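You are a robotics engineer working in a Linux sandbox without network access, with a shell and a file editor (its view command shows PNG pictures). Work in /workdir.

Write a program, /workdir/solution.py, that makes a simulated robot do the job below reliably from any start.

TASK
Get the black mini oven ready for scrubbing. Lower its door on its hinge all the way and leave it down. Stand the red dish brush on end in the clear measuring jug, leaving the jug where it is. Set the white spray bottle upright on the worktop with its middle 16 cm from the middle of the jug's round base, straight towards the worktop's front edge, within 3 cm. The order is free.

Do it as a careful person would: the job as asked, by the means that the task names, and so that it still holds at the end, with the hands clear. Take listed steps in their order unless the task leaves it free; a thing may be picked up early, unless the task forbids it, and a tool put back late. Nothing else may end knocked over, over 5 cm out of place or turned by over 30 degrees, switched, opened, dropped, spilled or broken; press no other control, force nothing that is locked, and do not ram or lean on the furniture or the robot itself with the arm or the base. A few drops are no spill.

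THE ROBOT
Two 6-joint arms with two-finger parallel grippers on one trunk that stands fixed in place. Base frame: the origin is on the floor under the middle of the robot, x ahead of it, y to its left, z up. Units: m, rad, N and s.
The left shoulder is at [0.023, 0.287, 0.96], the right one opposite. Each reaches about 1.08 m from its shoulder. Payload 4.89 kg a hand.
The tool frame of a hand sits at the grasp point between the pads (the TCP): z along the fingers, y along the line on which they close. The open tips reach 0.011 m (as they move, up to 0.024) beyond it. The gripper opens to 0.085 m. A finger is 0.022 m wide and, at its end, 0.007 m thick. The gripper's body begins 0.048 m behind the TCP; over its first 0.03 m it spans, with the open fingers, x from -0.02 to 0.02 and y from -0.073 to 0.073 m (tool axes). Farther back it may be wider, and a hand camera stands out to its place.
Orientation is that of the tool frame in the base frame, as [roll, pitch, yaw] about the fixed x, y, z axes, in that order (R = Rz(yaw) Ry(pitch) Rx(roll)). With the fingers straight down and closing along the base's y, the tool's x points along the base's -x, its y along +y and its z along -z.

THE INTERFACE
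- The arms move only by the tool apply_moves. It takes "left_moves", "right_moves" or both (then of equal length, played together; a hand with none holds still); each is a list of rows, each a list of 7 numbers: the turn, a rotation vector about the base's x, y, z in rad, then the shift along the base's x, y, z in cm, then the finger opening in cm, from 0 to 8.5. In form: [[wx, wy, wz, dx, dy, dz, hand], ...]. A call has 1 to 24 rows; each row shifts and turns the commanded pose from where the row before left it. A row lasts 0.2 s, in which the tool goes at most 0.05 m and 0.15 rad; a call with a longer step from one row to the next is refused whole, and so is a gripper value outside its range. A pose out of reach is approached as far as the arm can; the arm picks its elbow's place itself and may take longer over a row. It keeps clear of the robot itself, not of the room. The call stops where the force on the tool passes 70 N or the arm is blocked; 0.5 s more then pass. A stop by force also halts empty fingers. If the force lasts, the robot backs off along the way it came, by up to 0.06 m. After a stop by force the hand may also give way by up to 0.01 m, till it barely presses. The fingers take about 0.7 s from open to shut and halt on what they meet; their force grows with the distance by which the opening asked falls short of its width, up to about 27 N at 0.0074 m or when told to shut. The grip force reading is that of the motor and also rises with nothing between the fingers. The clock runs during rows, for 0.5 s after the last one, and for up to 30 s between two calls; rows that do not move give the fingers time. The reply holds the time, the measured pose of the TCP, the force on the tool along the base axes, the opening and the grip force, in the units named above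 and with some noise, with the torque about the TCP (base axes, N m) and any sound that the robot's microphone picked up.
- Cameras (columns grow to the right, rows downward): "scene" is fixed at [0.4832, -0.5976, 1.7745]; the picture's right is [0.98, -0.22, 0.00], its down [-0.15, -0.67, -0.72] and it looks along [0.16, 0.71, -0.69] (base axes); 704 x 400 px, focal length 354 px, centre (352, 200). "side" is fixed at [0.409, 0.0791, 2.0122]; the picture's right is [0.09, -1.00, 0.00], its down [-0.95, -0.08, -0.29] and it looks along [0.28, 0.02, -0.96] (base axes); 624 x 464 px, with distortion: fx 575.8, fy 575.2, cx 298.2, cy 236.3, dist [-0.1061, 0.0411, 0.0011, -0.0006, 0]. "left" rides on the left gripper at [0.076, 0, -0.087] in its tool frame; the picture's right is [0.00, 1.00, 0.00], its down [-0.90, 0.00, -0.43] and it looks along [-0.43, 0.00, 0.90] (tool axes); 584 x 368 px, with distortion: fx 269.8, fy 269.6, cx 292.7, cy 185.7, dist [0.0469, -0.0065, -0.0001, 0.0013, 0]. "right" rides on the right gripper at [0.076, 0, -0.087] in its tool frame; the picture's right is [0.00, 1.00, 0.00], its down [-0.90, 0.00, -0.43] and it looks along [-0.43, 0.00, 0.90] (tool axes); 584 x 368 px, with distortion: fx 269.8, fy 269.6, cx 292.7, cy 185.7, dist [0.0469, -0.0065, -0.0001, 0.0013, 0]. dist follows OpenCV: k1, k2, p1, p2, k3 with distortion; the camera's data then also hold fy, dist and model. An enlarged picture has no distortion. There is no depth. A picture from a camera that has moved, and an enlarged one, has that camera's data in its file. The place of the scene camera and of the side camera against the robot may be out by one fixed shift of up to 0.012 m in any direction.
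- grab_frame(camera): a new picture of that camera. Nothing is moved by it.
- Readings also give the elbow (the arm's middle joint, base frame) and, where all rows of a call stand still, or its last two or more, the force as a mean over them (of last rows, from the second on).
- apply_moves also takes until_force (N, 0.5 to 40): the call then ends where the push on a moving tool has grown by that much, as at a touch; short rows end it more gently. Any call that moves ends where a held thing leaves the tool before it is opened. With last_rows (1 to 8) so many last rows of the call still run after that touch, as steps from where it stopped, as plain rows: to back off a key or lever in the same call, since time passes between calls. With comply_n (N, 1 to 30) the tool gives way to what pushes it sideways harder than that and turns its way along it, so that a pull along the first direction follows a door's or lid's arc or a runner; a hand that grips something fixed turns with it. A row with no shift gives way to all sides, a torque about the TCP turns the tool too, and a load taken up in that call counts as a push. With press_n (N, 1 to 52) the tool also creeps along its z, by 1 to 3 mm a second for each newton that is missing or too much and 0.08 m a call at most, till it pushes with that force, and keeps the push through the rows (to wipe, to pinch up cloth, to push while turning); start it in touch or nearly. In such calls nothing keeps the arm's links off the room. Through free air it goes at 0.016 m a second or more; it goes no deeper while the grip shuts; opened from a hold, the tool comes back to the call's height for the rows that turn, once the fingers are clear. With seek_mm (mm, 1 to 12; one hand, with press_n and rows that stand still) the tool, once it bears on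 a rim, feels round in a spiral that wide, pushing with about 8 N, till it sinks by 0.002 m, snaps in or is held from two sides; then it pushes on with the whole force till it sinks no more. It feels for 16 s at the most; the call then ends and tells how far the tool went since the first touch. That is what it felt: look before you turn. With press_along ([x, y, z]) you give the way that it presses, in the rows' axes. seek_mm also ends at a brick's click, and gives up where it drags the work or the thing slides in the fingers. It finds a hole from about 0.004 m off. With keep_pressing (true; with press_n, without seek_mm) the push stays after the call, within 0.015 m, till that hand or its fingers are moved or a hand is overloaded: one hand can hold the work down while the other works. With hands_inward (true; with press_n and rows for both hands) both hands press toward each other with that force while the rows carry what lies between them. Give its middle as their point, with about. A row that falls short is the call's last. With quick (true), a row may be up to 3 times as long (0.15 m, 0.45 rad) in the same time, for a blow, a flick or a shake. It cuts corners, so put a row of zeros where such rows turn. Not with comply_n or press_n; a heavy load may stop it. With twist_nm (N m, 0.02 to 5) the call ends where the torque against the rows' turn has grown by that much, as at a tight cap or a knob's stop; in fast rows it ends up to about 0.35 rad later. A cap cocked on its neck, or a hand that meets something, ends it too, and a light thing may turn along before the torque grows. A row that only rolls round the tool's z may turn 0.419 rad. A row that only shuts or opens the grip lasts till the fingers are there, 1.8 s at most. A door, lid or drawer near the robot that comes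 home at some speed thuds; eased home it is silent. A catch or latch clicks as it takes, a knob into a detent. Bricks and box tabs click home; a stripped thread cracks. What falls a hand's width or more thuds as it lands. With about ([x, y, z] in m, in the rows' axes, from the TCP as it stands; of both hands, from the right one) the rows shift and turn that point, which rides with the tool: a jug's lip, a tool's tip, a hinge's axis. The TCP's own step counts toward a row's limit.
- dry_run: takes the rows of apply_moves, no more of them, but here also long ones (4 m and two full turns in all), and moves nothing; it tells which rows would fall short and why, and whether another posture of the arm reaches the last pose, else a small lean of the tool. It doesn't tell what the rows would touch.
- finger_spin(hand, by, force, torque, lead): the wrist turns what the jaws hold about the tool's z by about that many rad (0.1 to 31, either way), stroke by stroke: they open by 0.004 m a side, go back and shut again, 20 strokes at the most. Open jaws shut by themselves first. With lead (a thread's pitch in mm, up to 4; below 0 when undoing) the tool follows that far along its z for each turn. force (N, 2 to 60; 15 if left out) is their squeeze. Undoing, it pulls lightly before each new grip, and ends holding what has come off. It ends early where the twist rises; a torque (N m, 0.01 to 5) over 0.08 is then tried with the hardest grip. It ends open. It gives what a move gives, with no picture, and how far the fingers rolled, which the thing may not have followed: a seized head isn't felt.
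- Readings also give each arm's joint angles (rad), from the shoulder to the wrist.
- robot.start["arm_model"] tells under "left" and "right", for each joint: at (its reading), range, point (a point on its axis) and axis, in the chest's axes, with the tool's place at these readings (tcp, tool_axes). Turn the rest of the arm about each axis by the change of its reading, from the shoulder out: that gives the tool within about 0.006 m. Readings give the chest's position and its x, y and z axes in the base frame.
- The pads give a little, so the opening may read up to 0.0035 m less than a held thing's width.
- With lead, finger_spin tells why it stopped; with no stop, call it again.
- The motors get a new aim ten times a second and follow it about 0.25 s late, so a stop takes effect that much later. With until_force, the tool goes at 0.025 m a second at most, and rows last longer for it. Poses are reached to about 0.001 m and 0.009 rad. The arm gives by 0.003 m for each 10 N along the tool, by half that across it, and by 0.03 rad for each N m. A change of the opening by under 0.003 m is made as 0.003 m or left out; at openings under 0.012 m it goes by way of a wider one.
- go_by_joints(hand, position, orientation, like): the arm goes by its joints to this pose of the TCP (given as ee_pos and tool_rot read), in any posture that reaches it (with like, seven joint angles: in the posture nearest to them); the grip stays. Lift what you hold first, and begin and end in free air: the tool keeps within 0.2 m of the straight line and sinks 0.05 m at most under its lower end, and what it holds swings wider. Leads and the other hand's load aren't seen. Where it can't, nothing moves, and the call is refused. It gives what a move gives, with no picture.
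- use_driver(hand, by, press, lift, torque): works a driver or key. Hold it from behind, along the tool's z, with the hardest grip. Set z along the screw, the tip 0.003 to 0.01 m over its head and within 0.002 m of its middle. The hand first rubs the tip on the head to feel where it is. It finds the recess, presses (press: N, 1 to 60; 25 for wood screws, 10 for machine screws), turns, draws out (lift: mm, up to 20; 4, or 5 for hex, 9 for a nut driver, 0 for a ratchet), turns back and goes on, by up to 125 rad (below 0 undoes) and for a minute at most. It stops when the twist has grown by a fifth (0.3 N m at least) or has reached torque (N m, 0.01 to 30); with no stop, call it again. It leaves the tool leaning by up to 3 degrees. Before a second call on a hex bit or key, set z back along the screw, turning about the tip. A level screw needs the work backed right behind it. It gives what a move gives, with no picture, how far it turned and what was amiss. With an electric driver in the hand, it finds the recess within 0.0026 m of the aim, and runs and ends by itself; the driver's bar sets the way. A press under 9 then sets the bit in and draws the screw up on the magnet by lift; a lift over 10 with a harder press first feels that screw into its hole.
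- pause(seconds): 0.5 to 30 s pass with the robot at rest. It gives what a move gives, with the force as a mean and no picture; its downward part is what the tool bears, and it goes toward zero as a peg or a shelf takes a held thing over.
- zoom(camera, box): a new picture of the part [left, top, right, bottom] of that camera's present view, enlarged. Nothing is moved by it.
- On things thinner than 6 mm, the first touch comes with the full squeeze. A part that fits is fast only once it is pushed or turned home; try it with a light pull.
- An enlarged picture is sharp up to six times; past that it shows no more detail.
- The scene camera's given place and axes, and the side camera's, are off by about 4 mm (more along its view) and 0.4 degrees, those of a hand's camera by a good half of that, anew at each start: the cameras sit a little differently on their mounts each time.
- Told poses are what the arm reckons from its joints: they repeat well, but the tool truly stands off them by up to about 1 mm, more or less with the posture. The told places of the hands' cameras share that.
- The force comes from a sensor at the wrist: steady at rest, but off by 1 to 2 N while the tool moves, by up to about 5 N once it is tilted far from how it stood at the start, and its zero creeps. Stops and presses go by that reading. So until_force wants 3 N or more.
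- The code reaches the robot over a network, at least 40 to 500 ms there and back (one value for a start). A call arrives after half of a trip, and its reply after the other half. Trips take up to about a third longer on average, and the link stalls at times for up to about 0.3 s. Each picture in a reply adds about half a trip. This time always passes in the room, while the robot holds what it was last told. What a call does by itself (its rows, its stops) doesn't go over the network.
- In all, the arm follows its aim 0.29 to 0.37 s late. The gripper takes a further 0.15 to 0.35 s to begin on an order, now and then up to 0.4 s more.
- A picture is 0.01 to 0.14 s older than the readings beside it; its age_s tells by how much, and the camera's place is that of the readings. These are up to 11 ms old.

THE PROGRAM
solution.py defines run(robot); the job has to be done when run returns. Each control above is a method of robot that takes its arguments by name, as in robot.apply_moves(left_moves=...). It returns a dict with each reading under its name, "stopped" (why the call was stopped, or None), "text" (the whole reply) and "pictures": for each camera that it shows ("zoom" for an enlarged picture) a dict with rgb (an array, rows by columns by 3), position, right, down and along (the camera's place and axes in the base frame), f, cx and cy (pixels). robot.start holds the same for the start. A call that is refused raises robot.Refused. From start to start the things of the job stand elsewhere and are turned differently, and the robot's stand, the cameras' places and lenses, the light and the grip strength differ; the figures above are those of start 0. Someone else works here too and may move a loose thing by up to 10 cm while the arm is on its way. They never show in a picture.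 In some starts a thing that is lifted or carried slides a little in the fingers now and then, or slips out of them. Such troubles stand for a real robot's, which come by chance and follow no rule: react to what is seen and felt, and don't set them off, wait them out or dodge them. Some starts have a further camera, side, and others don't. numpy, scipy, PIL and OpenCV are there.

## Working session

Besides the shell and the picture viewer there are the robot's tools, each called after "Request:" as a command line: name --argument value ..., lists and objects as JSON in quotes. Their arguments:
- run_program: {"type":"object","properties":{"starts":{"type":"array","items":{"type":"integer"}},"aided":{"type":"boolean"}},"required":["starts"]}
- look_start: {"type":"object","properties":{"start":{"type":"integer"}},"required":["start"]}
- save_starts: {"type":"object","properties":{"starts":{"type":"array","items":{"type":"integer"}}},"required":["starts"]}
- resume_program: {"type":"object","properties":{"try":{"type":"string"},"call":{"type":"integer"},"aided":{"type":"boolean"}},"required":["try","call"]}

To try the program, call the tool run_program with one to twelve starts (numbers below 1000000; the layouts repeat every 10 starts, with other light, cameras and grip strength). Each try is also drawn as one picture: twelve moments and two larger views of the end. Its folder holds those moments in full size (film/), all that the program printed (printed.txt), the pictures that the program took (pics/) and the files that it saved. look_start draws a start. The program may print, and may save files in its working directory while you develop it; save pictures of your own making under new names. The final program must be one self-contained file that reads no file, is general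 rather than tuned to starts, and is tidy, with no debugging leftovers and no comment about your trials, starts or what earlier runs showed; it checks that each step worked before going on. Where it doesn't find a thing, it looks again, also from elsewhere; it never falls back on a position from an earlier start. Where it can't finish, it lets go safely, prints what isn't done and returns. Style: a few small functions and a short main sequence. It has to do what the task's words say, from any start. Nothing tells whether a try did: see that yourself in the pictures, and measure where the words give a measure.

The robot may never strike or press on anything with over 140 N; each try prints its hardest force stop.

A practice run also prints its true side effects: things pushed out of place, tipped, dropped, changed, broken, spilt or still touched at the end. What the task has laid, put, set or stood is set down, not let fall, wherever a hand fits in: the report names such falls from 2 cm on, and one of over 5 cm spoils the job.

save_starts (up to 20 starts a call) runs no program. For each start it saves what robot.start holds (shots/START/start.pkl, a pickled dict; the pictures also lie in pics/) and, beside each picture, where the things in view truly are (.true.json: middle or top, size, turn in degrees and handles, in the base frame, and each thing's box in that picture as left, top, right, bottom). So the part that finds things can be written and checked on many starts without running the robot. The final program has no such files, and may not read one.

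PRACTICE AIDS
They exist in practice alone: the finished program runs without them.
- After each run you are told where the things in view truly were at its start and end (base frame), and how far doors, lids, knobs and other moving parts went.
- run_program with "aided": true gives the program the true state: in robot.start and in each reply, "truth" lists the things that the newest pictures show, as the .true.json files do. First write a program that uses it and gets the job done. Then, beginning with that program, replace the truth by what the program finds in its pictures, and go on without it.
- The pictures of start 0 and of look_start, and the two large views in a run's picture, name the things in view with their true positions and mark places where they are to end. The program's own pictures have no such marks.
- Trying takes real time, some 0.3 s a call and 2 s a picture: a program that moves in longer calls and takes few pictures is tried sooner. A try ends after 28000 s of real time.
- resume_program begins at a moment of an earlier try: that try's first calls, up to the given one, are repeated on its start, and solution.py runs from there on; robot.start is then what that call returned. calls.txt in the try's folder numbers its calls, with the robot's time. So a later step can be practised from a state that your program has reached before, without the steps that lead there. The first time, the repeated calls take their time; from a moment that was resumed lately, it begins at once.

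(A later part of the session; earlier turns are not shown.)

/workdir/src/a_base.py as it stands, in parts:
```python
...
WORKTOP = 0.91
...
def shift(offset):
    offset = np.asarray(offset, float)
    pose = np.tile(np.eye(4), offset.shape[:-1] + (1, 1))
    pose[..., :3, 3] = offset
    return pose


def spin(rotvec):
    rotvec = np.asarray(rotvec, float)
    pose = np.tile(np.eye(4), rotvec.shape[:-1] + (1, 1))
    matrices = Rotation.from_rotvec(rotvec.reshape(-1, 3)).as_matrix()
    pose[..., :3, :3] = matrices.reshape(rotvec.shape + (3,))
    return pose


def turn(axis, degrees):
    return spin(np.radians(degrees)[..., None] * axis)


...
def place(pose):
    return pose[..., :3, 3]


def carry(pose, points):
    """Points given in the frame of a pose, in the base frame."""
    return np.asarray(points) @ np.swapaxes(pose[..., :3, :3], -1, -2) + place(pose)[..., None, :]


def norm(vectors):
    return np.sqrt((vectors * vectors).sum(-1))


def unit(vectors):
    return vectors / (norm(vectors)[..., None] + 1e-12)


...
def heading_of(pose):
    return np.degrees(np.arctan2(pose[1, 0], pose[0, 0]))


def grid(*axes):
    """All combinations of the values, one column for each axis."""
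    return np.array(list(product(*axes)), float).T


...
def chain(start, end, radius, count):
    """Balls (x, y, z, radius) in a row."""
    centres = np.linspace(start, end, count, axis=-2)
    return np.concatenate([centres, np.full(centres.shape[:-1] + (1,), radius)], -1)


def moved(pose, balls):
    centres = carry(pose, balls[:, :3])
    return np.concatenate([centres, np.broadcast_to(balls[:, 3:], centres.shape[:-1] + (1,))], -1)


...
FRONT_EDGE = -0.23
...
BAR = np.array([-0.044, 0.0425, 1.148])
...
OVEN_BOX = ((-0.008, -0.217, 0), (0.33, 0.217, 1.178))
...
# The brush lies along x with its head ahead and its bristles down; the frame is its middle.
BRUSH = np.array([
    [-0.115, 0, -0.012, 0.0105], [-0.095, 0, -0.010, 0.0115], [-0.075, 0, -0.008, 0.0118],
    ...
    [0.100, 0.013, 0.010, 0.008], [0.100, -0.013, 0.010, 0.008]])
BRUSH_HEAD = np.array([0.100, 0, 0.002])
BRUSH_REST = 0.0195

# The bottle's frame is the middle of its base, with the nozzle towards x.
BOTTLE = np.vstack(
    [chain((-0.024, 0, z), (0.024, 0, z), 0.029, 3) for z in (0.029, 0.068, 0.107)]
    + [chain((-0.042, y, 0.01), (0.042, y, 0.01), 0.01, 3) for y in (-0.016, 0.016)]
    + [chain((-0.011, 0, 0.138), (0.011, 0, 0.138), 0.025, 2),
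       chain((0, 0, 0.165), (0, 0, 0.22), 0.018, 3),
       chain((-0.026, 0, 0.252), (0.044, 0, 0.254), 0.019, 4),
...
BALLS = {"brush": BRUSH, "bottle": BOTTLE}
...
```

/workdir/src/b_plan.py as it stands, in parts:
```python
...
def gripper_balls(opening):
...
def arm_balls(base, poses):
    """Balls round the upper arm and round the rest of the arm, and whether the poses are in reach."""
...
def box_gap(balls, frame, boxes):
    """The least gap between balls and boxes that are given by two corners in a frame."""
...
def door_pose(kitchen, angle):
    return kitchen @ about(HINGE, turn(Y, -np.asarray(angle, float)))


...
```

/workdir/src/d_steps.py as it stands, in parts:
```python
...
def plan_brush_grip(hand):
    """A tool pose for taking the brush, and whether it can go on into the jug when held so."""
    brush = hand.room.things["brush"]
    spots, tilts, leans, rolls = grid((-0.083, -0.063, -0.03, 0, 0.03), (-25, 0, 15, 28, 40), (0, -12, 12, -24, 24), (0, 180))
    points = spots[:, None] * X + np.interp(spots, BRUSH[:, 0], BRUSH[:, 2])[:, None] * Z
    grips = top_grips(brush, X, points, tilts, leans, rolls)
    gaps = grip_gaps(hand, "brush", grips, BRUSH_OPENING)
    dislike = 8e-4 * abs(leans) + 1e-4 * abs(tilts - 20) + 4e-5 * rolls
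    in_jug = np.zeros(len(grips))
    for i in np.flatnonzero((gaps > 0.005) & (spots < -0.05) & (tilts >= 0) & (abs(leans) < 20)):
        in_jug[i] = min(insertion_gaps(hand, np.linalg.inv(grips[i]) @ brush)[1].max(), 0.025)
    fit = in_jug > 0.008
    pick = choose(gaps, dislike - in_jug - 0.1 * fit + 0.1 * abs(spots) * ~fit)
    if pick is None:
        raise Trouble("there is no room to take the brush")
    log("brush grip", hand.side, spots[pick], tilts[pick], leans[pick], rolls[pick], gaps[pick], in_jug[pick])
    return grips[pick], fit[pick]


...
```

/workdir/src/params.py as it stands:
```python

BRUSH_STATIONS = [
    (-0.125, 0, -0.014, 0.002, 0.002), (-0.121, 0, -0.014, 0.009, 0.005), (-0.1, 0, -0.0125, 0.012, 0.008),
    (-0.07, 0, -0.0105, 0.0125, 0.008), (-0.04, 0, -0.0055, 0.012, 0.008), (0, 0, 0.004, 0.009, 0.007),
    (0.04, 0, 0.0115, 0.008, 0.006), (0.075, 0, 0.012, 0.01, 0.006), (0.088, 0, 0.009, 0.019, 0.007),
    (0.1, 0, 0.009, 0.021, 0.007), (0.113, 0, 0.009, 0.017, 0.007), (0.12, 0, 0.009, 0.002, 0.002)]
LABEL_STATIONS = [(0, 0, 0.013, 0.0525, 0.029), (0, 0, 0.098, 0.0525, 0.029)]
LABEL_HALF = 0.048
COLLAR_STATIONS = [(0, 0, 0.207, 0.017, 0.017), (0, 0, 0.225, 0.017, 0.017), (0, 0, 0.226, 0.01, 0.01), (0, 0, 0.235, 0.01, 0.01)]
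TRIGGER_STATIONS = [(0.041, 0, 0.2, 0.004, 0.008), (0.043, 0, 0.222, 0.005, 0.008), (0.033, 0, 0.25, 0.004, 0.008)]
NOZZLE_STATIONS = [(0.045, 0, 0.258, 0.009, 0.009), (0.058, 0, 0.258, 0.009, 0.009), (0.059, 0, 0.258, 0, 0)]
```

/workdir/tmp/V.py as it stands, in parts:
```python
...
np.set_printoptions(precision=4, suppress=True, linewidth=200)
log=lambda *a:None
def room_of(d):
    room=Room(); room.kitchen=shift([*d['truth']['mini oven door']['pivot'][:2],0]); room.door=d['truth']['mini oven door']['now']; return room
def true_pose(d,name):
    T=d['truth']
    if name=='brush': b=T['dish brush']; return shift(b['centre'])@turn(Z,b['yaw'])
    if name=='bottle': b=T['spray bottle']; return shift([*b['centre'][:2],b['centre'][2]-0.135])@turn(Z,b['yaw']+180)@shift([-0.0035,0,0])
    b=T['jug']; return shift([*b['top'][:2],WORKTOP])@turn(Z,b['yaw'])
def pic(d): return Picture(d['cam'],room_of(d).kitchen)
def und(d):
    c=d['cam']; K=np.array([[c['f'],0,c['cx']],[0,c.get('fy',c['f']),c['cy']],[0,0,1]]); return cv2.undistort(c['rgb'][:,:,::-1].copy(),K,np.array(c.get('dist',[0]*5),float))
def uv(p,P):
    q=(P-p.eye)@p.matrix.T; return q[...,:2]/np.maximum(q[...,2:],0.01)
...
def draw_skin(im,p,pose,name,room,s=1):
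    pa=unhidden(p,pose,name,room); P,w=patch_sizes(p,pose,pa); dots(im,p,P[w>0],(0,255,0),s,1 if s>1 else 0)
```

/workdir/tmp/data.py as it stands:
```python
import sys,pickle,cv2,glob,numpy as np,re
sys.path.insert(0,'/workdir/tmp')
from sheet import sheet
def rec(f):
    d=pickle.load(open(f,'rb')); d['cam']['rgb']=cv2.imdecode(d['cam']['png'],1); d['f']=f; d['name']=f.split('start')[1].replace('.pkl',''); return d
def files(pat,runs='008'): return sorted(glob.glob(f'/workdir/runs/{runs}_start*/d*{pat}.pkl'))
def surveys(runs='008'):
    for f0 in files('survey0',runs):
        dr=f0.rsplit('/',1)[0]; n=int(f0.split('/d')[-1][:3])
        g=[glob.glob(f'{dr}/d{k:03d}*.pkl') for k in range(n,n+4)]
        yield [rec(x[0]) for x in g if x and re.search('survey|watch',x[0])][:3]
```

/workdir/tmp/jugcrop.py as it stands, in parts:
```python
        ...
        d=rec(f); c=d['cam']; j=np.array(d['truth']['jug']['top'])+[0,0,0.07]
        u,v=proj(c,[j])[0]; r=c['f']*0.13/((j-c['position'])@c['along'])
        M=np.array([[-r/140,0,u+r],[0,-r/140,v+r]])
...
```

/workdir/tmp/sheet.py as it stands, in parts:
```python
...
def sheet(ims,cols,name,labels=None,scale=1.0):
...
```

View /workdir/tmp/s.png

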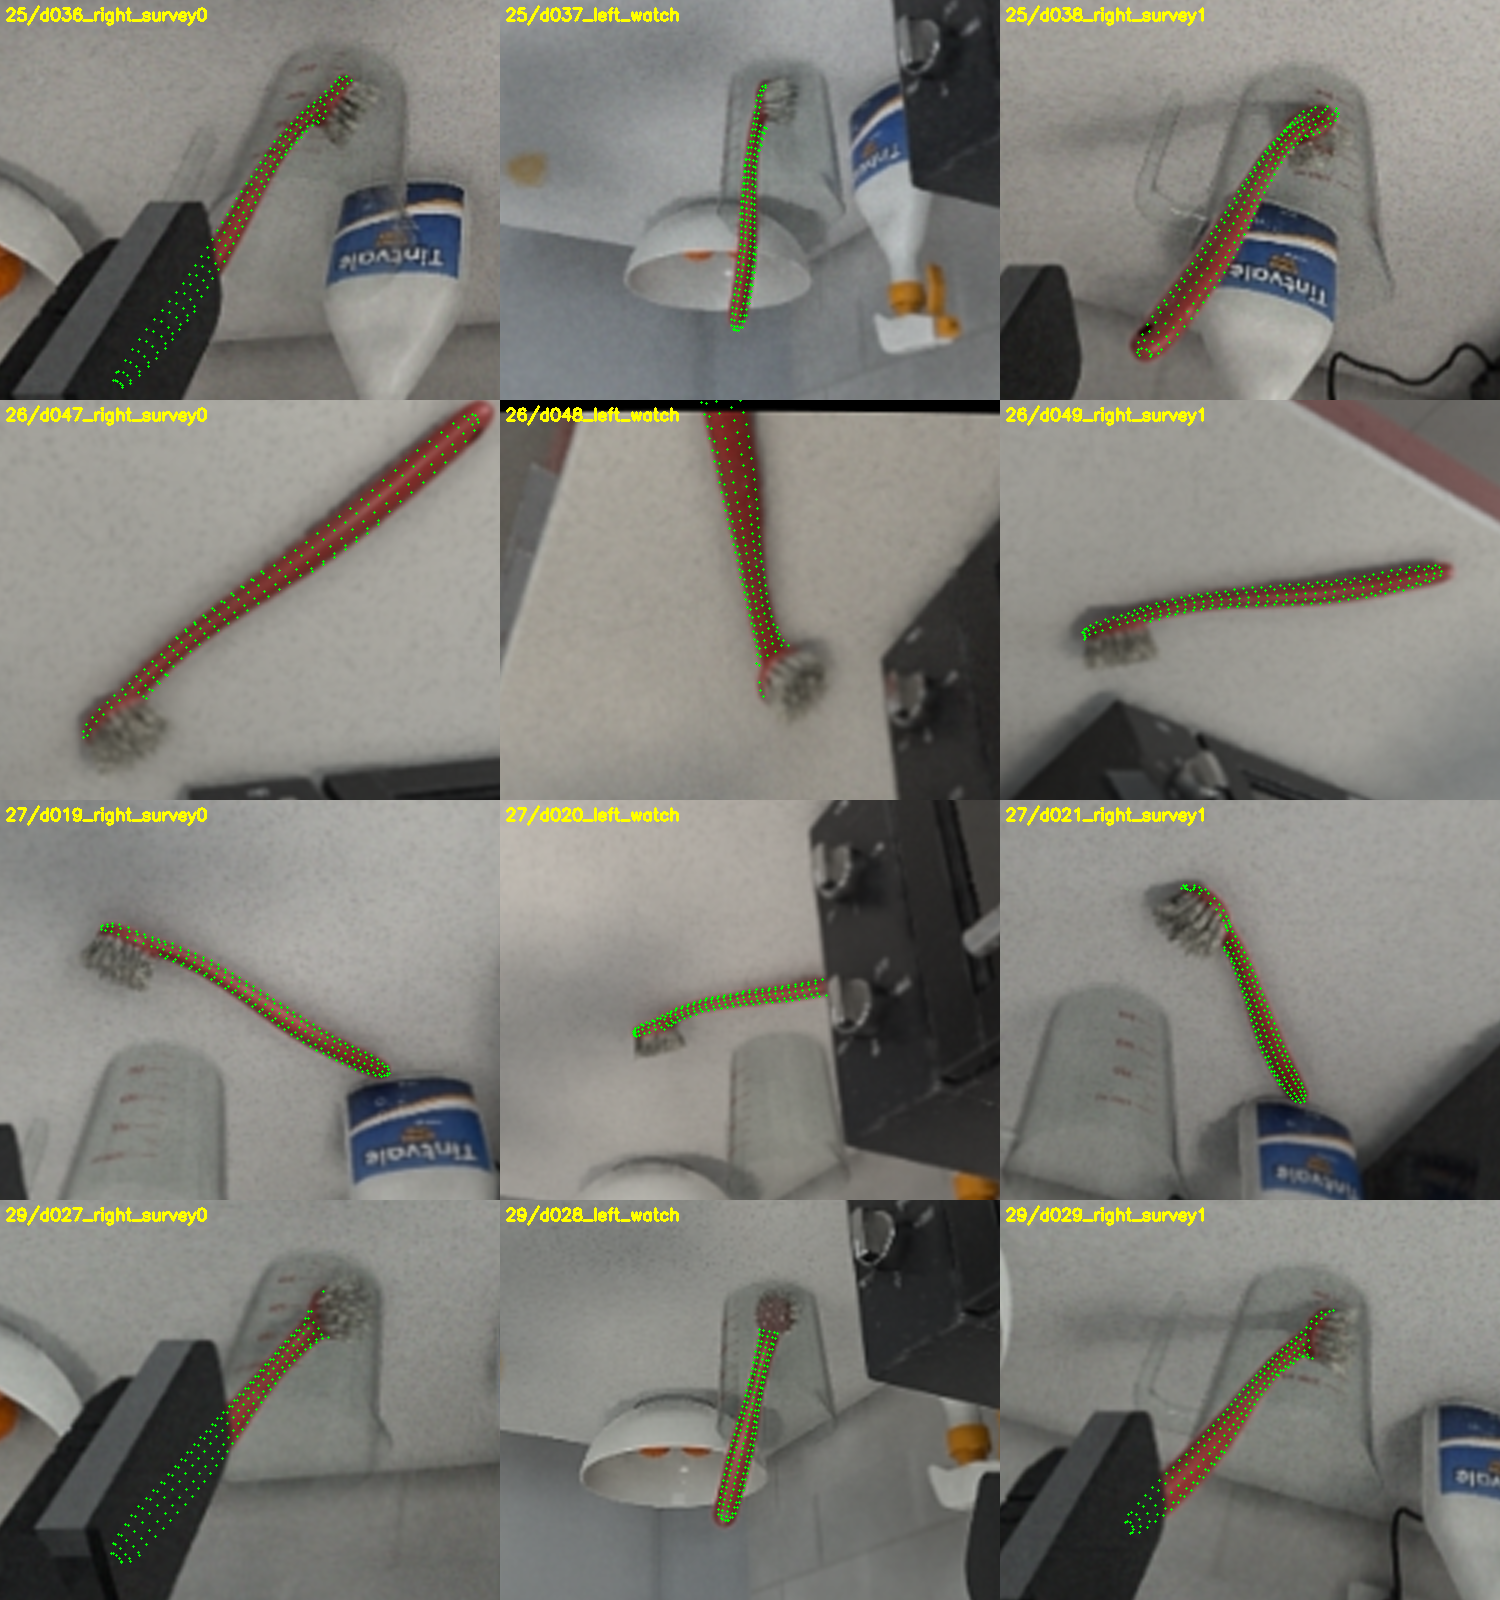

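```bash
cd /workdir; python3 - <<'EOF'
s=open('src/a_base.py').read()
a=s.index('BRUSH = np.array([')
b=s.index('BRUSH_HEAD =')
s=s[:a]+'''BRUSH_SECTIONS = np.array([
    (-0.125, 0, -0.014, 0.002, 0.002), (-0.121, 0, -0.014, 0.009, 0.005), (-0.1, 0, -0.0125, 0.012, 0.008),
    (-0.07, 0, -0.0105, 0.0125, 0.008), (-0.04, 0, -0.0055, 0.012, 0.008), (0, 0, 0.004, 0.009, 0.007),
    (0.04, 0, 0.0115, 0.008, 0.006), (0.075, 0, 0.012, 0.01, 0.006), (0.088, 0, 0.009, 0.019, 0.007),
    (0.1, 0, 0.009, 0.021, 0.007), (0.113, 0, 0.009, 0.017, 0.007), (0.12, 0, 0.009, 0.002, 0.002)])
BRUSH = np.vstack([chain((-0.117, 0, -0.012), (-0.06, 0, -0.009), 0.008, 4),
                   chain((-0.04, 0, -0.005), (0.04, 0, 0.011), 0.008, 5), [(0.065, 0, 0.012, 0.007)],
                   ring((0.1, 0, 0.008), 0.013, 0.007), ring((0.1, 0, -0.012), 0.017, 0.008)])
'''+s[b:]
s=s.replace('BRUSH_REST = 0.0195\n','')
s=s.replace('''def moved(pose, balls):''','''def ring(centre, spread, radius):
    """Six balls in a level circle."""
    return np.array([[*(centre + spread * axis), radius] for axis in turn(Z, np.arange(0, 360, 60))[:, :3, 0]])


def moved(pose, balls):''')
open('src/a_base.py','w').write(s)

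s=open('src/d_steps.py').read()
s=s.replace('np.interp(spots, BRUSH[:, 0], BRUSH[:, 2])','np.interp(spots, BRUSH_SECTIONS[:, 0], BRUSH_SECTIONS[:, 2])')
open('src/d_steps.py','w').write(s)
EOF
rm src/params.py
cat > src/c_vision.py <<'EOF'


# ---------------------------------------------------------------- what the things look like

RED, ORANGE, BLUE, LIGHT = range(4)


def skin(colour, sections, across, count, around, squareness=2.0):
    """Patches (place, outward area, colour) of a tube; a section is its middle and two half widths."""
    sections = np.array(sections, float)
    run = np.r_[0, norm(np.diff(sections, axis=0)).cumsum()]
    rings = np.array([np.interp(np.linspace(0, run[-1], count + 1), run, column) for column in sections.T]).T
    angles = np.linspace(0, 2 * np.pi, around + 1)
    circle = np.array([np.cos(angles), np.sin(angles)]).T
    circle /= (abs(circle) ** squareness).sum(-1, keepdims=True) ** (1 / squareness)
    mesh = rings[:, None, :3] + (rings[:, None, 3:] * circle) @ np.array(across)
    a, b, c, d = mesh[:-1, :-1], mesh[:-1, 1:], mesh[1:, 1:], mesh[1:, :-1]
    patches = [(a + b + c + d) / 4, np.cross(c - a, d - b) / 2, np.full((count, around, 1), colour)]
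    return np.concatenate(patches, -1).reshape(-1, 7)


def edge(start, end, dark, light, count):
    """Probes along a line, at two distances to its right, where it should be dark and light."""
    return np.linspace(*([*point, *unit(np.subtract(end, start)), dark, light] for point in (start, end)), count)


def rod(start, end, dark, light, count):
    return np.vstack([edge(start, end, dark, light, count), edge(end, start, dark, light, count)])


LABEL = skin(BLUE, [(0, 0, z, 0.0525, 0.029) for z in (0.013, 0.098)], (X, Y), 12, 40, 2.6)
COLLAR = skin(ORANGE, [(0, 0, z, r, r) for z, r in ((0.207, 0.017), (0.225, 0.017), (0.226, 0.01), (0.235, 0.01))], (X, Y), 10, 16)
TRIGGER = skin(ORANGE, [(x, 0, z, 0.004, 0.008) for x, z in ((0.041, 0.2), (0.043, 0.222), (0.033, 0.25))], (X, Y), 9, 8, 4)
NOZZLE = skin(ORANGE, [(x, 0, 0.258, r, r) for x, r in ((0.045, 0.009), (0.058, 0.009), (0.059, 0))], (Y, Z), 6, 12, 5)
SKINS = {"brush": skin(RED, BRUSH_SECTIONS, (Y, Z), 44, 11),
         "bottle": np.vstack([LABEL[abs(LABEL[:, 0]) < 0.048], COLLAR, TRIGGER, NOZZLE])}

# Uncoloured parts that hide the skin, a spot that is surely coloured, and the ways of resting, the usual one first.
HIDERS = {"brush": [((0.078, -0.02, -0.02), (0.122, 0.02, 0.002))],
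          "bottle": [((-0.041, -0.013, 0.243), (0.044, 0.013, 0.269)), ((-0.041, -0.013, 0.231), (-0.018, 0.013, 0.26)),
                     ((-0.012, -0.012, 0.15), (0.012, 0.012, 0.227))]}
MARKS = {"brush": (RED, np.array([-0.06, 0, -0.009])), "bottle": (ORANGE, np.array([0, 0, 0.216]))}
ATTITUDES = {"brush": [turn(Y, pitch) @ turn(X, roll) for pitch, roll in (
                 (0, 0), (-5, 138), (-5, -138), (-2, 90), (-2, -90), (62, 0), (62, 90), (62, 180), (62, -90))],
             "bottle": [turn(X, roll) for roll in (0, 88, -88, 72, -72, 55, -55)] + [turn(Y, -85)]}

JUG_SIDES = np.vstack([np.linspace([0, 0, 0.01, 0, 0, way, 0.047, 0.054], [0, 0, 0.135, 0, 0, way, 0.056, 0.063], 14)
                       for way in (1, -1)])
JUG_FOOT = np.array([[0.049 * np.cos(a), 0.049 * np.sin(a), 0.002, -np.sin(a), np.cos(a), 0, -0.003, 0.003]
                     for a in np.radians(np.linspace(110, 250, 14))])
JUG_HANDLE = rod((0.094, 0, 0.05), (0.097, 0, 0.12), 0.003, 0.012, 10)
BAR_OUTLINE = rod(BAR - 0.115 * Y, BAR + 0.115 * Y, 0.011, 0, 14)
DOOR_OUTLINE = np.vstack([edge((0.003, -0.142, 0.99), (0.003, -0.142, 1.165), 0.006, -0.006, 14),
                          edge((0.003, 0.215, 1.165), (0.003, 0.215, 0.99), 0.006, -0.006, 14)])
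OVEN_CORNERS = [(0, 0.217, 1.175), (0, 0.217, 0.926), (0, -0.218, 0.926), (0, -0.218, 1.175)]
OVEN_OUTLINE = np.vstack([edge(start, end, -0.005, 0.005, 16) for start, end in zip(OVEN_CORNERS, OVEN_CORNERS[1:])])


# ---------------------------------------------------------------- matching shapes to pictures

def evidence(rgb):
    """Maps of the evidence, from -1 to 1, for each colour (dark pixels tell little), and of log brightness."""
    r, g, b = np.moveaxis(rgb, -1, 0)
    top = rgb.max(-1)
    strengths = [(r - g - 1.5 * (g - b).clip(0)) / 0.24, np.minimum(r - g, 1.5 * (g - b)) / 0.16,
                 (b - g - 0.5 * (g - r).clip(0)) / 0.09]
    colours = (2 * np.array(strengths) / (top + 0.1) - 2).clip(-1, 1)
    colours = np.where(colours < 0, colours * (top / 0.25 - 0.7).clip(0, 1), colours)
    colours[BLUE] = cv2.morphologyEx(colours[BLUE], cv2.MORPH_CLOSE, np.ones((7, 7)))
    return np.float32([*colours, np.log(rgb.mean(-1) + 0.08)])


class Picture:
    """A hand camera's picture, freed of its colour cast and its distortion."""

    def __init__(self, data, kitchen, other_arm):
        lens = np.array([[data["f"], 0, data["cx"]], [0, data.get("fy", data["f"]), data["cy"]], [0, 0, 1]])
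        self.eye = np.array(data["position"], float)
        self.matrix = lens @ np.array([data["right"], data["down"], data["along"]])
        self.other_arm = other_arm
        rgb = cv2.GaussianBlur(np.float32(data["rgb"]), (0, 0), 0.7)
        paleness = rgb.min(-1)
        white = np.median(rgb[paleness >= np.percentile(paleness, 70)], axis=0)
        distortion = np.array(data.get("dist", [0] * 5), float)
        straight = cv2.initUndistortRectifyMap(lens, distortion, None, lens, paleness.shape[::-1], cv2.CV_32F)
        self.maps = evidence(cv2.remap(rgb / white, *straight, cv2.INTER_LINEAR, borderMode=cv2.BORDER_REPLICATE))
        if kitchen is not None:
            self.maps[RED][self.below_worktop(kitchen) & (self.maps[RED] > 0)] = 0

    def below_worktop(self, kitchen):
        """The pixels that look past the worktop's edge, where the cupboard fronts are red too."""
        rows, columns = np.indices(self.maps.shape[1:])
        rays = np.stack([columns, rows, np.ones_like(rows)], -1) @ np.linalg.inv(self.matrix).T
        drop = (WORKTOP - 0.03 - self.eye[2]) / np.minimum(rays[..., 2:], -1e-6)
        return (self.eye - place(kitchen) + rays * drop) @ kitchen[:3, 0] < FRONT_EDGE + 0.01

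    def read(self, kinds, points):
        """The maps' values where these points show, and whether they are in the picture."""
        u, v, depth = np.moveaxis((points - self.eye) @ self.matrix.T, -1, 0)
        columns, rows = ((value / depth.clip(0.01) + 0.5).astype(int) for value in (u, v))
        inside = (depth > 0.01) & (columns > 0) & (columns < self.maps.shape[2]) & (rows > 0) & (rows < self.maps.shape[1])
        return self.maps[kinds, rows * inside, columns * inside] * inside, inside


def refine(score, pose, frame, spread, rounds=7):
    """The best pose near this one. The spread is that of turns (rad) and shifts (m) along a frame's axes."""
    random = np.random.default_rng(0)
    spread = np.array(spread, float)
    middle, scatter = np.zeros(6), np.eye(6)
    best = middle
    for count in (300,) + (70,) * rounds:
        steps = np.vstack([best, middle, random.multivariate_normal(middle, scatter, count)])
        poses = frame @ shift(steps[:, 3:] * spread[3:]) @ spin(steps[:, :3] * spread[:3]) @ np.linalg.inv(frame) @ pose
        order = (0.004 * (steps[:, spread > 0] ** 2).sum(-1) - score(poses)).argsort()[:10]
        best, middle = steps[order[0]], steps[order[:4]].mean(0)
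        scatter = 0.2 * scatter + 0.1 * (steps[order] - middle).T @ (steps[order] - middle)
    return poses[order[0]]


def outline_match(pictures, poses, outline, contrast, limit=np.inf):
    """How well, up to 1, the pictures show an outline in these poses; steps over the limit do not count."""
    points, along = carry(poses, outline[:, :3]), outline[:, 3:6] @ np.swapaxes(poses[..., :3, :3], -1, -2)
    total = 0
    for picture in pictures:
        right = unit(np.cross(points - picture.eye, along))
        (dark, in_dark), (light, in_light) = (picture.read(LIGHT, points + outline[:, [i]] * right) for i in (6, 7))
        step = (light - dark) * (in_dark & in_light & (abs(light - dark) < limit))
        total = total + (step / np.hypot(step, contrast)).mean(-1)
    return total / len(pictures)


def oven_match(pictures, poses):
    return outline_match(pictures, poses, OVEN_OUTLINE, 0.8) + 0.3 * outline_match(pictures, poses, BAR_OUTLINE, 0.8)


def jug_match(pictures, poses):
    """How well the pictures show the jug's faint sides and the near half of its foot at these places."""
    total = 0
    for picture in pictures:
        away = place(poses) - picture.eye
        facing = shift(place(poses)) @ spin(np.arctan2(away[..., 1], away[..., 0])[..., None] * Z)
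        total = total + outline_match([picture], facing, np.vstack([JUG_SIDES, JUG_FOOT]), 0.06, 0.45)
    return total / len(pictures)


def unhidden(picture, room, name, pose):
    """The patches of a thing that its own parts, the oven, the bottle and the other arm leave in sight."""
    patches = SKINS[name]
    points = carry(pose, patches[:, :3])
    towards = unit(picture.eye - points)
    near, far = (chain(points + first * towards, points + last * towards, 0.0, 12) for first, last in ((0.004, 0.05), (0.03, 0.4)))
    balls = picture.other_arm
    if name != "bottle" and "bottle" in room.things:
        balls = np.vstack([balls, moved(room.things["bottle"], BOTTLE)])
    offsets = balls[:, :3] - points[:, None]
    ahead = (offsets * towards[:, None]).sum(-1).clip(0, norm(picture.eye - points)[:, None])
    clear = (norm(offsets - ahead[..., None] * towards[:, None]) > balls[:, 3]).all(-1)
    return patches[clear & (box_gap(near, pose, HIDERS[name]) > 0) & (box_gap(far, room.kitchen, [OVEN_BOX]) > 0)]


def colour_match(views, poses):
    """How much of their colours the patches find in these poses, and how much of the pictures they cover."""
    found = covered = 0
    for picture, patches, weight in views:
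        towards = (picture.eye - place(poses))[..., None, :] @ poses[..., :3, :3] - patches[:, :3]
        sizes = weight * (towards * patches[:, 3:6]).sum(-1).clip(0) / norm(towards) ** 3
        values, inside = picture.read(patches[:, 6].astype(int), carry(poses, patches[:, :3]))
        found, covered = found + (sizes * values).sum(-1), covered + (sizes * inside).sum(-1)
    return found, covered + 1e-3


def settled(name, poses):
    """The poses lowered or raised until the thing rests on the worktop."""
    balls = moved(poses, BALLS[name])
    return shift((WORKTOP - (balls[..., 2] - balls[..., 3]).min(-1))[..., None] * Z) @ poses


def fit_thing(pictures, room, name, pose, frame, spread, put=np.asarray):
    """A coloured thing's best pose near a guess, the share of it that matches, and how much of it shows."""
    for scale in (1, 0.35):
        views = [(picture, unhidden(picture, room, name, pose), norm(picture.eye - place(frame))) for picture in pictures]
        size = colour_match(views, pose)[1]
        pose = put(refine(lambda poses: colour_match(views, put(poses))[0] / size, pose, frame, scale * np.array(spread)))
    found, covered = colour_match(views, pose)
    return pose, found / covered, found


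def fit_resting(pictures, room, name, pose):
    """Fit a thing on the worktop; one that rests in the usual way can only shift and turn."""
    sway = 0 if pose[2, 2] > 0.9999 else 0.12
    frame = shift(carry(pose, [MARKS[name][1]])[0])
    return fit_thing(pictures, room, name, pose, frame, (sway, sway, 0.1, 0.006, 0.006, 0), lambda poses: settled(name, poses))


def worktop_spots(room, height, step):
    xs, ys = grid(np.arange(FRONT_EDGE - 0.05, 0.38, step), np.arange(-1.0, 0.25, step))
    return carry(room.kitchen, np.stack([xs, ys, 0 * xs + height], -1)[(xs < -0.02) | (ys < -0.22)])


def search_thing(pictures, room, name):
    """Look all over the worktop for a coloured thing, in each way that it can rest. None if it is not seen."""
    colour, mark = MARKS[name]
    views = [(picture, SKINS[name][::7], 1) for picture in pictures]
    guesses = []
    for attitude in ATTITUDES[name]:
        spots = worktop_spots(room, carry(settled(name, attitude), [mark])[0, 2], 0.008)
        votes = sum(picture.read(colour, spots)[0].clip(0) for picture in pictures)
        spots = spots[np.argsort(-votes)[:min(150, (votes > 0.9).sum() + 1)]]
        poses = (shift(spots)[:, None] @ turn(Z, np.arange(0, 360, 6)) @ attitude @ shift(-mark)).reshape(-1, 4, 4)
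        found = colour_match(views, poses)[0]
        guesses.append((found.max(), poses[found.argmax()]))
    guesses = guesses[:1] + sorted(guesses[1:], key=lambda guess: -guess[0])[:4]
    fits = [fit_resting(pictures, room, name, pose) for _, pose in guesses]
    pose, share, found = max(fits, key=lambda fit: fit[2] * (1.06 if fit is fits[0] else 1))
    log("  search", name, place(pose), "yaw", heading_of(pose), "up", pose[2, 2], "share", share, "found", found, np.array([f[2] for f in fits]) / found)
    return pose if share > 0.35 and found > 0.005 else None


def search_jug(pictures, room):
    """The jug's best pose on the worktop, and how well it matches."""
    spots = shift(worktop_spots(room, WORKTOP, 0.006))
    rough = spots[jug_match(pictures, spots).argmax()]
    jug = refine(lambda poses: jug_match(pictures, poses), rough, rough, (0, 0, 0, 0.004, 0.004, 0), 3)
    turned = jug @ turn(Z, np.arange(0, 360, 3))
    return turned[outline_match(pictures, turned, JUG_HANDLE, 0.06, 0.45).argmax()], jug_match(pictures, jug)


def search_oven(pictures):
    """The kitchen's frame, from the oven's dark front and bright bar, and how well it matches."""
    xs, ys = grid(np.arange(0.5, 1.0, 0.007), np.arange(-0.1, 0.7, 0.007))
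    spots = shift(np.stack([xs, ys, 0 * xs], -1))
    rough = spots[oven_match(pictures, spots).argmax()]
    kitchen = refine(lambda poses: oven_match(pictures, poses), rough, rough, (0, 0, 0.012, 0.008, 0.008, 0))
    return kitchen, oven_match(pictures, kitchen)


def door_angle(pictures, room):
    angles = np.arange(0, 90, 0.5)
    poses = door_pose(room.kitchen, angles)
    matches = outline_match(pictures, poses, DOOR_OUTLINE, 0.8) + outline_match(pictures, poses, BAR_OUTLINE, 0.8)
    return angles[matches.argmax()], matches
EOF
cd tmp; python3 - <<'EOF'
s=open('V.py').read()
s=s.replace("def pic(d): return Picture(d['cam'],room_of(d).kitchen)","""BASE={'left':np.array([0.023,0.287,0.96]),'right':np.array([0.023,-0.287,0.96])}
def arm_of(d,side):
    h=d['hands'][side]; u,l,_=arm_balls(BASE[side],h['pose']); return np.vstack([u,l,moved(h['pose'],gripper_balls(h['gap']))])
def pic(d): return Picture(d['cam'],room_of(d).kitchen,arm_of(d,'left' if d['side']=='right' else 'right'))""")
s=s.replace("pa=unhidden(p,pose,name,room); P,w=patch_sizes(p,pose,pa);","pa=unhidden(p,room,name,pose); P=carry(pose,pa[:,:3]); w=((p.eye-P)*(pa[:,3:6]@pose[:3,:3].T)).sum(-1);")
s=s.replace("log=lambda *a:None","LOG=[]\ndef log(*a): LOG.append(' '.join(str(round(float(x),3) if isinstance(x,(float,np.floating)) else np.round(x,3) if isinstance(x,np.ndarray) else x) for x in a))")
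open('V.py','w').write(s)
EOF
cat > s1.py <<'EOF'
from V import *
import time
par=int(sys.argv[1])
for i,ds in enumerate(surveys(sys.argv[2] if len(sys.argv)>2 else '008')):
    if i%2!=par: continue
    room=room_of(ds[0]); P=[pic(d) for d in ds]; d=ds[-1]; out=ds[0]['name'][:7]; t=time.time()
    for name in ('bottle','brush'):
        pose=search_thing(P,room,name)
        if pose is None: out+=' | NONE '+LOG[-1]; continue
        room.things[name]=pose
        T=true_pose(d,name); tr=d['truth']['dish brush' if name=='brush' else 'spray bottle']
        e=place(pose)-place(T) if name=='brush' else carry(pose,[[0.0035,0,0.135]])[0]-tr['centre']
        out+=' | %4.0f %3.0f %3.0f'%tuple(e*1000)+' y%4.0f'%((heading_of(pose)-heading_of(T)+180)%360-180)+' t%3d/%3.0f '%(tr.get('tilt'),np.degrees(np.arccos(min(1,pose[2,2]))))+re.search('share (\S+) found (\S+)',LOG[-1]).expand(r'\1 \2')
    j,m=search_jug(P,room); T=true_pose(d,'jug')
    out+=' | %3.0f %3.0f'%tuple((place(j)-place(T))[:2]*1000)+' y%4.0f %.2f'%((heading_of(j)-heading_of(T)+180)%360-180,m)
    print(out,'| door %.0f/%.1f'%(room.door,door_angle(P,room)[0]),'%.1fs'%(time.time()-t),flush=True)
EOF
export OMP_NUM_THREADS=1; python3 s1.py 0 > /tmp/o1 2>&1 & python3 s1.py 1 > /tmp/o2 2>&1; wait; cat /tmp/o1 /tmp/o2 | sort
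```

```text
  out+=' | %4.0f %3.0f %3.0f'%tuple(e*1000)+' y%4.0f'%((heading_of(pose)-heading_of(T)+180)%360-180)+' t%3d/%3.0f '%(tr.get('tilt'),np.degrees(np.arccos(min(1,pose[2,2]))))+re.search('share (\S+) found (\S+)',LOG[-1]).expand(r'\1 \2')
  out+=' | %4.0f %3.0f %3.0f'%tuple(e*1000)+' y%4.0f'%((heading_of(pose)-heading_of(T)+180)%360-180)+' t%3d/%3.0f '%(tr.get('tilt'),np.degrees(np.arccos(min(1,pose[2,2]))))+re.search('share (\S+) found (\S+)',LOG[-1]).expand(r'\1 \2')
/workdir/tmp/s1.py:13: SyntaxWarning: invalid escape sequence '\S'
/workdir/tmp/s1.py:13: SyntaxWarning: invalid escape sequence '\S'
20/d004 |    2   3   0 y   4 t  0/  0 0.674 0.017 |   -0   0   0 y   0 t  0/  0 0.853 0.023 |  -2  -1 y   3 0.87 | door -0/34.0 5.9s
20/d025 |    2   3   0 y   5 t  0/  0 0.67 0.017 |   -3   1  -3 y  -5 t116/116 0.709 0.012 |  -1   0 y -10 0.87 | door -0/34.0 6.4s
20/d044 |    1   2   0 y   3 t  0/  0 0.519 0.012 |   -4   1  -3 y  -3 t116/116 0.7 0.01 |  -2   2 y   8 0.82 | door -0/33.5 6.9s
20/d048 |    1   1   0 y   4 t  0/  0 0.511 0.012 |   -5   2  -3 y   4 t116/114 0.666 0.011 |  -2   2 y   8 0.82 | door 83/81.5 6.8s
21/d004 |   -1   3   0 y  -1 t  0/  0 0.804 0.021 |   -0   1   0 y  -1 t  0/  0 0.852 0.024 |  -2   1 y  -0 0.87 | door -0/36.0 6.2s
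21/d025 |    0   3   0 y   0 t  0/  0 0.821 0.021 |    0  -2  -3 y  -7 t121/121 0.633 0.011 |  -1   1 y  21 0.86 | door -0/36.0 6.5s
21/d042 |   -1   2   0 y   0 t  0/  0 0.632 0.014 |    1  -2  -3 y  -8 t121/121 0.611 0.01 |  -1   1 y  24 0.74 | door -0/36.0 6.8s
21/d046 |   -1   2   0 y  -0 t  0/  0 0.644 0.015 |    0  -0  -4 y  -5 t121/122 0.62 0.01 |  -0   1 y  24 0.75 | door 83/83.0 7.0s
22/d004 |    2   4   0 y   0 t  0/  0 0.87 0.021 |    3   1   0 y   0 t  0/  0 0.776 0.021 |   1   3 y  -0 0.88 | door -0/36.0 6.0s
22/d027 |    2   4   0 y   1 t  0/  0 0.866 0.021 |    1   2  -3 y  -5 t120/121 0.672 0.011 |   2   4 y  -0 0.88 | door -0/35.0 6.4s
22/d044 |    2   3   0 y   1 t  0/  0 0.74 0.02 |    3   1  -2 y  -6 t120/120 0.587 0.008 |   4   2 y  15 0.83 | door -0/35.5 6.1s
22/d048 |    2   3   0 y   2 t  0/  0 0.74 0.02 |    2   1  -2 y  -7 t120/120 0.585 0.007 |   3   2 y  15 0.84 | door 83/82.5 6.4s
23/d004 |   -5   1   0 y   3 t  0/  0 0.761 0.021 |   -5  -0   0 y  -0 t  0/  0 0.767 0.018 |  -4  -1 y  -9 0.80 | door -0/37.0 5.9s
23/d023 |   -5   1   0 y   1 t  0/  0 0.761 0.021 |   -3  -2  -3 y  -2 t122/121 0.434 0.006 |  -5   1 y   2 0.83 | door -0/36.5 6.6s
23/d040 |   -4   0   0 y  -1 t  0/  0 0.643 0.016 | NONE   search brush [ 0.913 -0.363  1.019] yaw 46.852 up -0.482 share 0.378 found 0.004 [-0.623  1.    -0.332 -0.394  0.05 ] |  -4   0 y-127 0.68 | door -0/37.0 6.8s
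23/d044 |   -4   1   0 y  -1 t  0/  0 0.626 0.016 | NONE   search brush [ 0.913 -0.363  1.019] yaw 48.301 up -0.484 share 0.34 found 0.004 [-0.796  1.    -0.053 -0.375 -0.075] |  -3   0 y-127 0.67 | door 83/83.5 6.8s
24/d004 |    1  -3   0 y   2 t  0/  0 0.831 0.019 |    3  -2   0 y  -0 t  0/  0 0.72 0.018 |   3  -2 y  -0 0.69 | door -0/35.5 6.6s
24/d021 |    1  -2   0 y   1 t  0/  0 0.843 0.02 |    3  -0   0 y  -1 t  0/  0 0.853 0.023 |   3  -3 y  -0 0.69 | door -0/0.0 6.4s
24/d044 |    1  -2   0 y   3 t  0/  0 0.825 0.019 |    4  -4  -3 y   0 t120/120 0.632 0.009 |   5  -2 y  -3 0.72 | door -0/35.5 6.7s
25/d004 |    1  -1   0 y   3 t  0/  0 0.757 0.024 |    1   1   0 y  -0 t  0/  0 0.798 0.02 |  -2  -0 y   3 0.85 | door -0/33.5 6.5s
25/d015 |   -0  -0   0 y   1 t  0/  0 0.783 0.024 |    1   1   0 y   0 t  0/  0 0.798 0.02 |  -1  -1 y   3 0.84 | door -0/36.0 6.5s
25/d036 |    0  -1   0 y   1 t  0/  0 0.692 0.022 |   -6   1  -4 y   4 t111/115 0.494 0.008 |  -3  -1 y   6 0.86 | door -0/33.5 6.5s
25/d055 |   -0  -0   0 y   2 t  0/  0 0.719 0.019 |   -6   1  -4 y   3 t111/115 0.45 0.006 |   0  -3 y   6 0.81 | door -0/33.5 5.9s
25/d059 |    0  -1   0 y   0 t  0/  0 0.72 0.019 |   -6   2  -4 y   5 t111/116 0.451 0.006 |  -0  -3 y  12 0.81 | door 83/82.5 5.8s
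26/d004 |    5   2   0 y   2 t  0/  0 0.849 0.02 |    0  -1   0 y   1 t  0/  0 0.865 0.021 |   3  -1 y  -3 0.87 | door -0/35.0 5.2s
26/d047 |    5   2   0 y   3 t  0/  0 0.842 0.02 |   -2   1  -1 y  -2 t138/145 0.671 0.012 |  -0  -2 y  -3 0.81 | door -0/36.0 5.0s
26/d074 |    6   3   0 y   2 t  0/  0 0.852 0.02 |    4  -9  -2 y  16 t115/119 0.743 0.013 |  -0  -2 y  -3 0.83 | door -0/35.0 5.5s
26/d085 |   10   1   1 y   1 t 54/ 52 0.689 0.022 |    4  -9  -2 y  17 t115/119 0.74 0.013 |  -1  -3 y  -3 0.83 | door -0/34.5 5.6s
27/d004 |   -0   3   0 y   1 t  0/  0 0.853 0.021 |    0   2   0 y   0 t  0/  0 0.856 0.021 |  -1   2 y  -3 0.81 | door -0/35.5 5.0s
27/d019 |   -0   3   0 y   2 t  0/  0 0.841 0.02 |    1   3  -1 y  -0 t138/138 0.669 0.009 |  -1   2 y  -0 0.79 | door -0/35.5 4.9s
27/d038 |   -1   3   0 y   1 t  0/  0 0.859 0.021 |    1  -1  -1 y  -0 t138/139 0.741 0.013 |   0   2 y  -0 0.80 | door -0/35.5 5.6s
27/d063 |   -0   3   0 y   2 t  0/  0 0.853 0.021 |    3  -3  -3 y  19 t113/119 0.725 0.013 |  -1   2 y  -3 0.82 | door -0/36.0 6.8s
27/d078 |    1   2   0 y  -0 t  0/  0 0.792 0.023 |    2  -3  -3 y  18 t113/119 0.732 0.013 |   1   1 y  -3 0.65 | door -0/36.0 6.5s
27/d082 |    1   3   0 y  -0 t  0/  0 0.802 0.024 |    3  -4  -3 y  21 t113/119 0.718 0.012 |  -1   2 y  -0 0.66 | door 83/83.5 6.8s
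28/d004 |    5   4   0 y   6 t  0/  0 0.823 0.019 |    3  -2   0 y  -0 t  0/  0 0.794 0.021 |   1   2 y   3 0.82 | door -0/34.5 5.9s
28/d027 |    4   4   0 y   6 t  0/  0 0.816 0.019 |    1   2  -3 y -10 t119/120 0.526 0.008 |   1   2 y  66 0.84 | door -0/34.5 6.3s
28/d044 |    4   4   0 y   1 t  0/  0 0.649 0.017 |    2   1  -3 y -12 t119/120 0.455 0.006 |   0   1 y -12 0.65 | door -0/34.0 6.1s
28/d048 |    5   4   0 y   1 t  0/  0 0.657 0.017 |    2   2  -3 y  -9 t119/120 0.511 0.007 |   1   2 y -12 0.66 | door 83/81.5 6.0s
29/d004 |   -4   1   0 y   0 t  0/  0 0.808 0.02 |   -2  -2   0 y  -1 t  0/  0 0.865 0.022 |  -2  -1 y  -0 0.77 | door -0/35.0 5.2s
29/d027 |   -4   0   0 y   2 t  0/  0 0.815 0.021 |    3  -5  -3 y -14 t116/119 0.476 0.007 |  -1  -0 y  -6 0.80 | door -0/36.0 6.0s
29/d044 |   -3   1   0 y  -0 t  0/  0 0.669 0.019 |    3  -5  -3 y -13 t116/119 0.492 0.006 |  -1   0 y  -6 0.71 | door -0/35.5 6.3s
29/d048 |   -2   1   0 y  -1 t  0/  0 0.688 0.02 |    3  -5  -3 y -12 t116/119 0.532 0.007 |   0  -0 y   3 0.74 | door 83/83.5 6.5s
```

```bash
cd /workdir/tmp; cat > d1.py <<'EOF'
from V import *
A=np.arange(0,90,4.0); print(A.astype(int))
for pat in ('oven','side','watch','survey0'):
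  for closed in (True,False):
    D=[d for d in map(rec,files(pat)) if (d['truth']['mini oven door']['now']<5)==closed][::2]
    if not D: continue
    for nm,o in (('door',DOOR_OUTLINE),('bar ',BAR_OUTLINE)):
        m=np.array([outline_match([pic(d)],door_pose(room_of(d).kitchen,A),o,0.8) for d in D])
        print(pat[:5].ljust(5),closed*1,nm,' '.join('%3d'%x for x in 100*m.mean(0)))
ims=[];lab=[]
for ds in surveys():
    if ds[0]['name'][:7] not in ('23/d044',): continue
    for d in ds:
        p=pic(d); im=cv2.resize(und(d),None,fx=3,fy=3,interpolation=cv2.INTER_CUBIC); e=cv2.resize(np.uint8(p.maps[RED]*127+127),None,fx=3,fy=3)
        c=uv(p,np.array(d['truth']['dish brush']['centre']))*3; x0=int(np.clip(c[0]-200,0,1752-400)); y0=int(np.clip(c[1]-200,0,1104-400)); ims+=[im[y0:y0+400,x0:x0+400],e[y0:y0+400,x0:x0+400]]; lab+=[d['name'],'']
for f in files('side')[:2]: ims.append(und(rec(f))[:,90:490]); lab.append('side')
sheet(ims,4,'s.png',lab)
EOF
python3 d1.py
```

```text
[ 0  4  8 12 16 20 24 28 32 36 40 44 48 52 56 60 64 68 72 76 80 84 88]
oven  1 door -41 -49 -30 -11  -1   1 -13 -20  -6  -8 -19 -14  -8  -4  -3  -1   0   0   0   0   0   0   0
oven  1 bar   82 -52   3   3  -8  21 -42  27   3   0   0   0   0   0   0   0   0   0   0   0   0   0   0
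side  0 door  11 -33 -19  -9 -13  -6   0  -2  -7  -8 -23 -16   5   5   0  -2  -6  -9 -10  10  42  64  31
side  0 bar   -1  -2   3  -2   0  -6   0   5   0   1   1   0   1  -1  -2  16   1 -24 -27 -28  -3  10  17
watch 1 door  -5  -6   0  -1  -5 -15 -11  -6  -9 -12  -8  -3  -1  -1   0   0   0   0   0   0   0   0   0
watch 1 bar   47 -17   0  -3   7 -15  11   0   0   0   0   0   0   0   0   0   0   0   0   0   0   0   0
watch 0 door   7 -17  -6  -2  -5 -13  -9  -7  -9 -13  -8  -4  -2   0   0   0   0   1   4   8  21  42  31
watch 0 bar   25 -13  -7  -4   4 -14   1   2   0   1   0   0   0  -1   0   0   0   0   0   0   0   0   0
surve 1 door -27   1   9  13  12   8  -2  -9  14  36  15   6   1   0   0   0   0  -1   0   0   0   0   0
surve 1 bar    6  -4  -1   0   3  -6   3   0   0   0   0   0   0   0   0   0   0   0   0   0   0   0   0
surve 0 door   7 -20 -11  -3   0   6   0   0 -30  -4  10   6   0  -6  -8  -6  -5   2  16  30  38  31  19
surve 0 bar    5  -9   0  -1   0   7  -3   4   0   2   0   0   0   1   3 -12  -4   1   0   0   0   0   0
```

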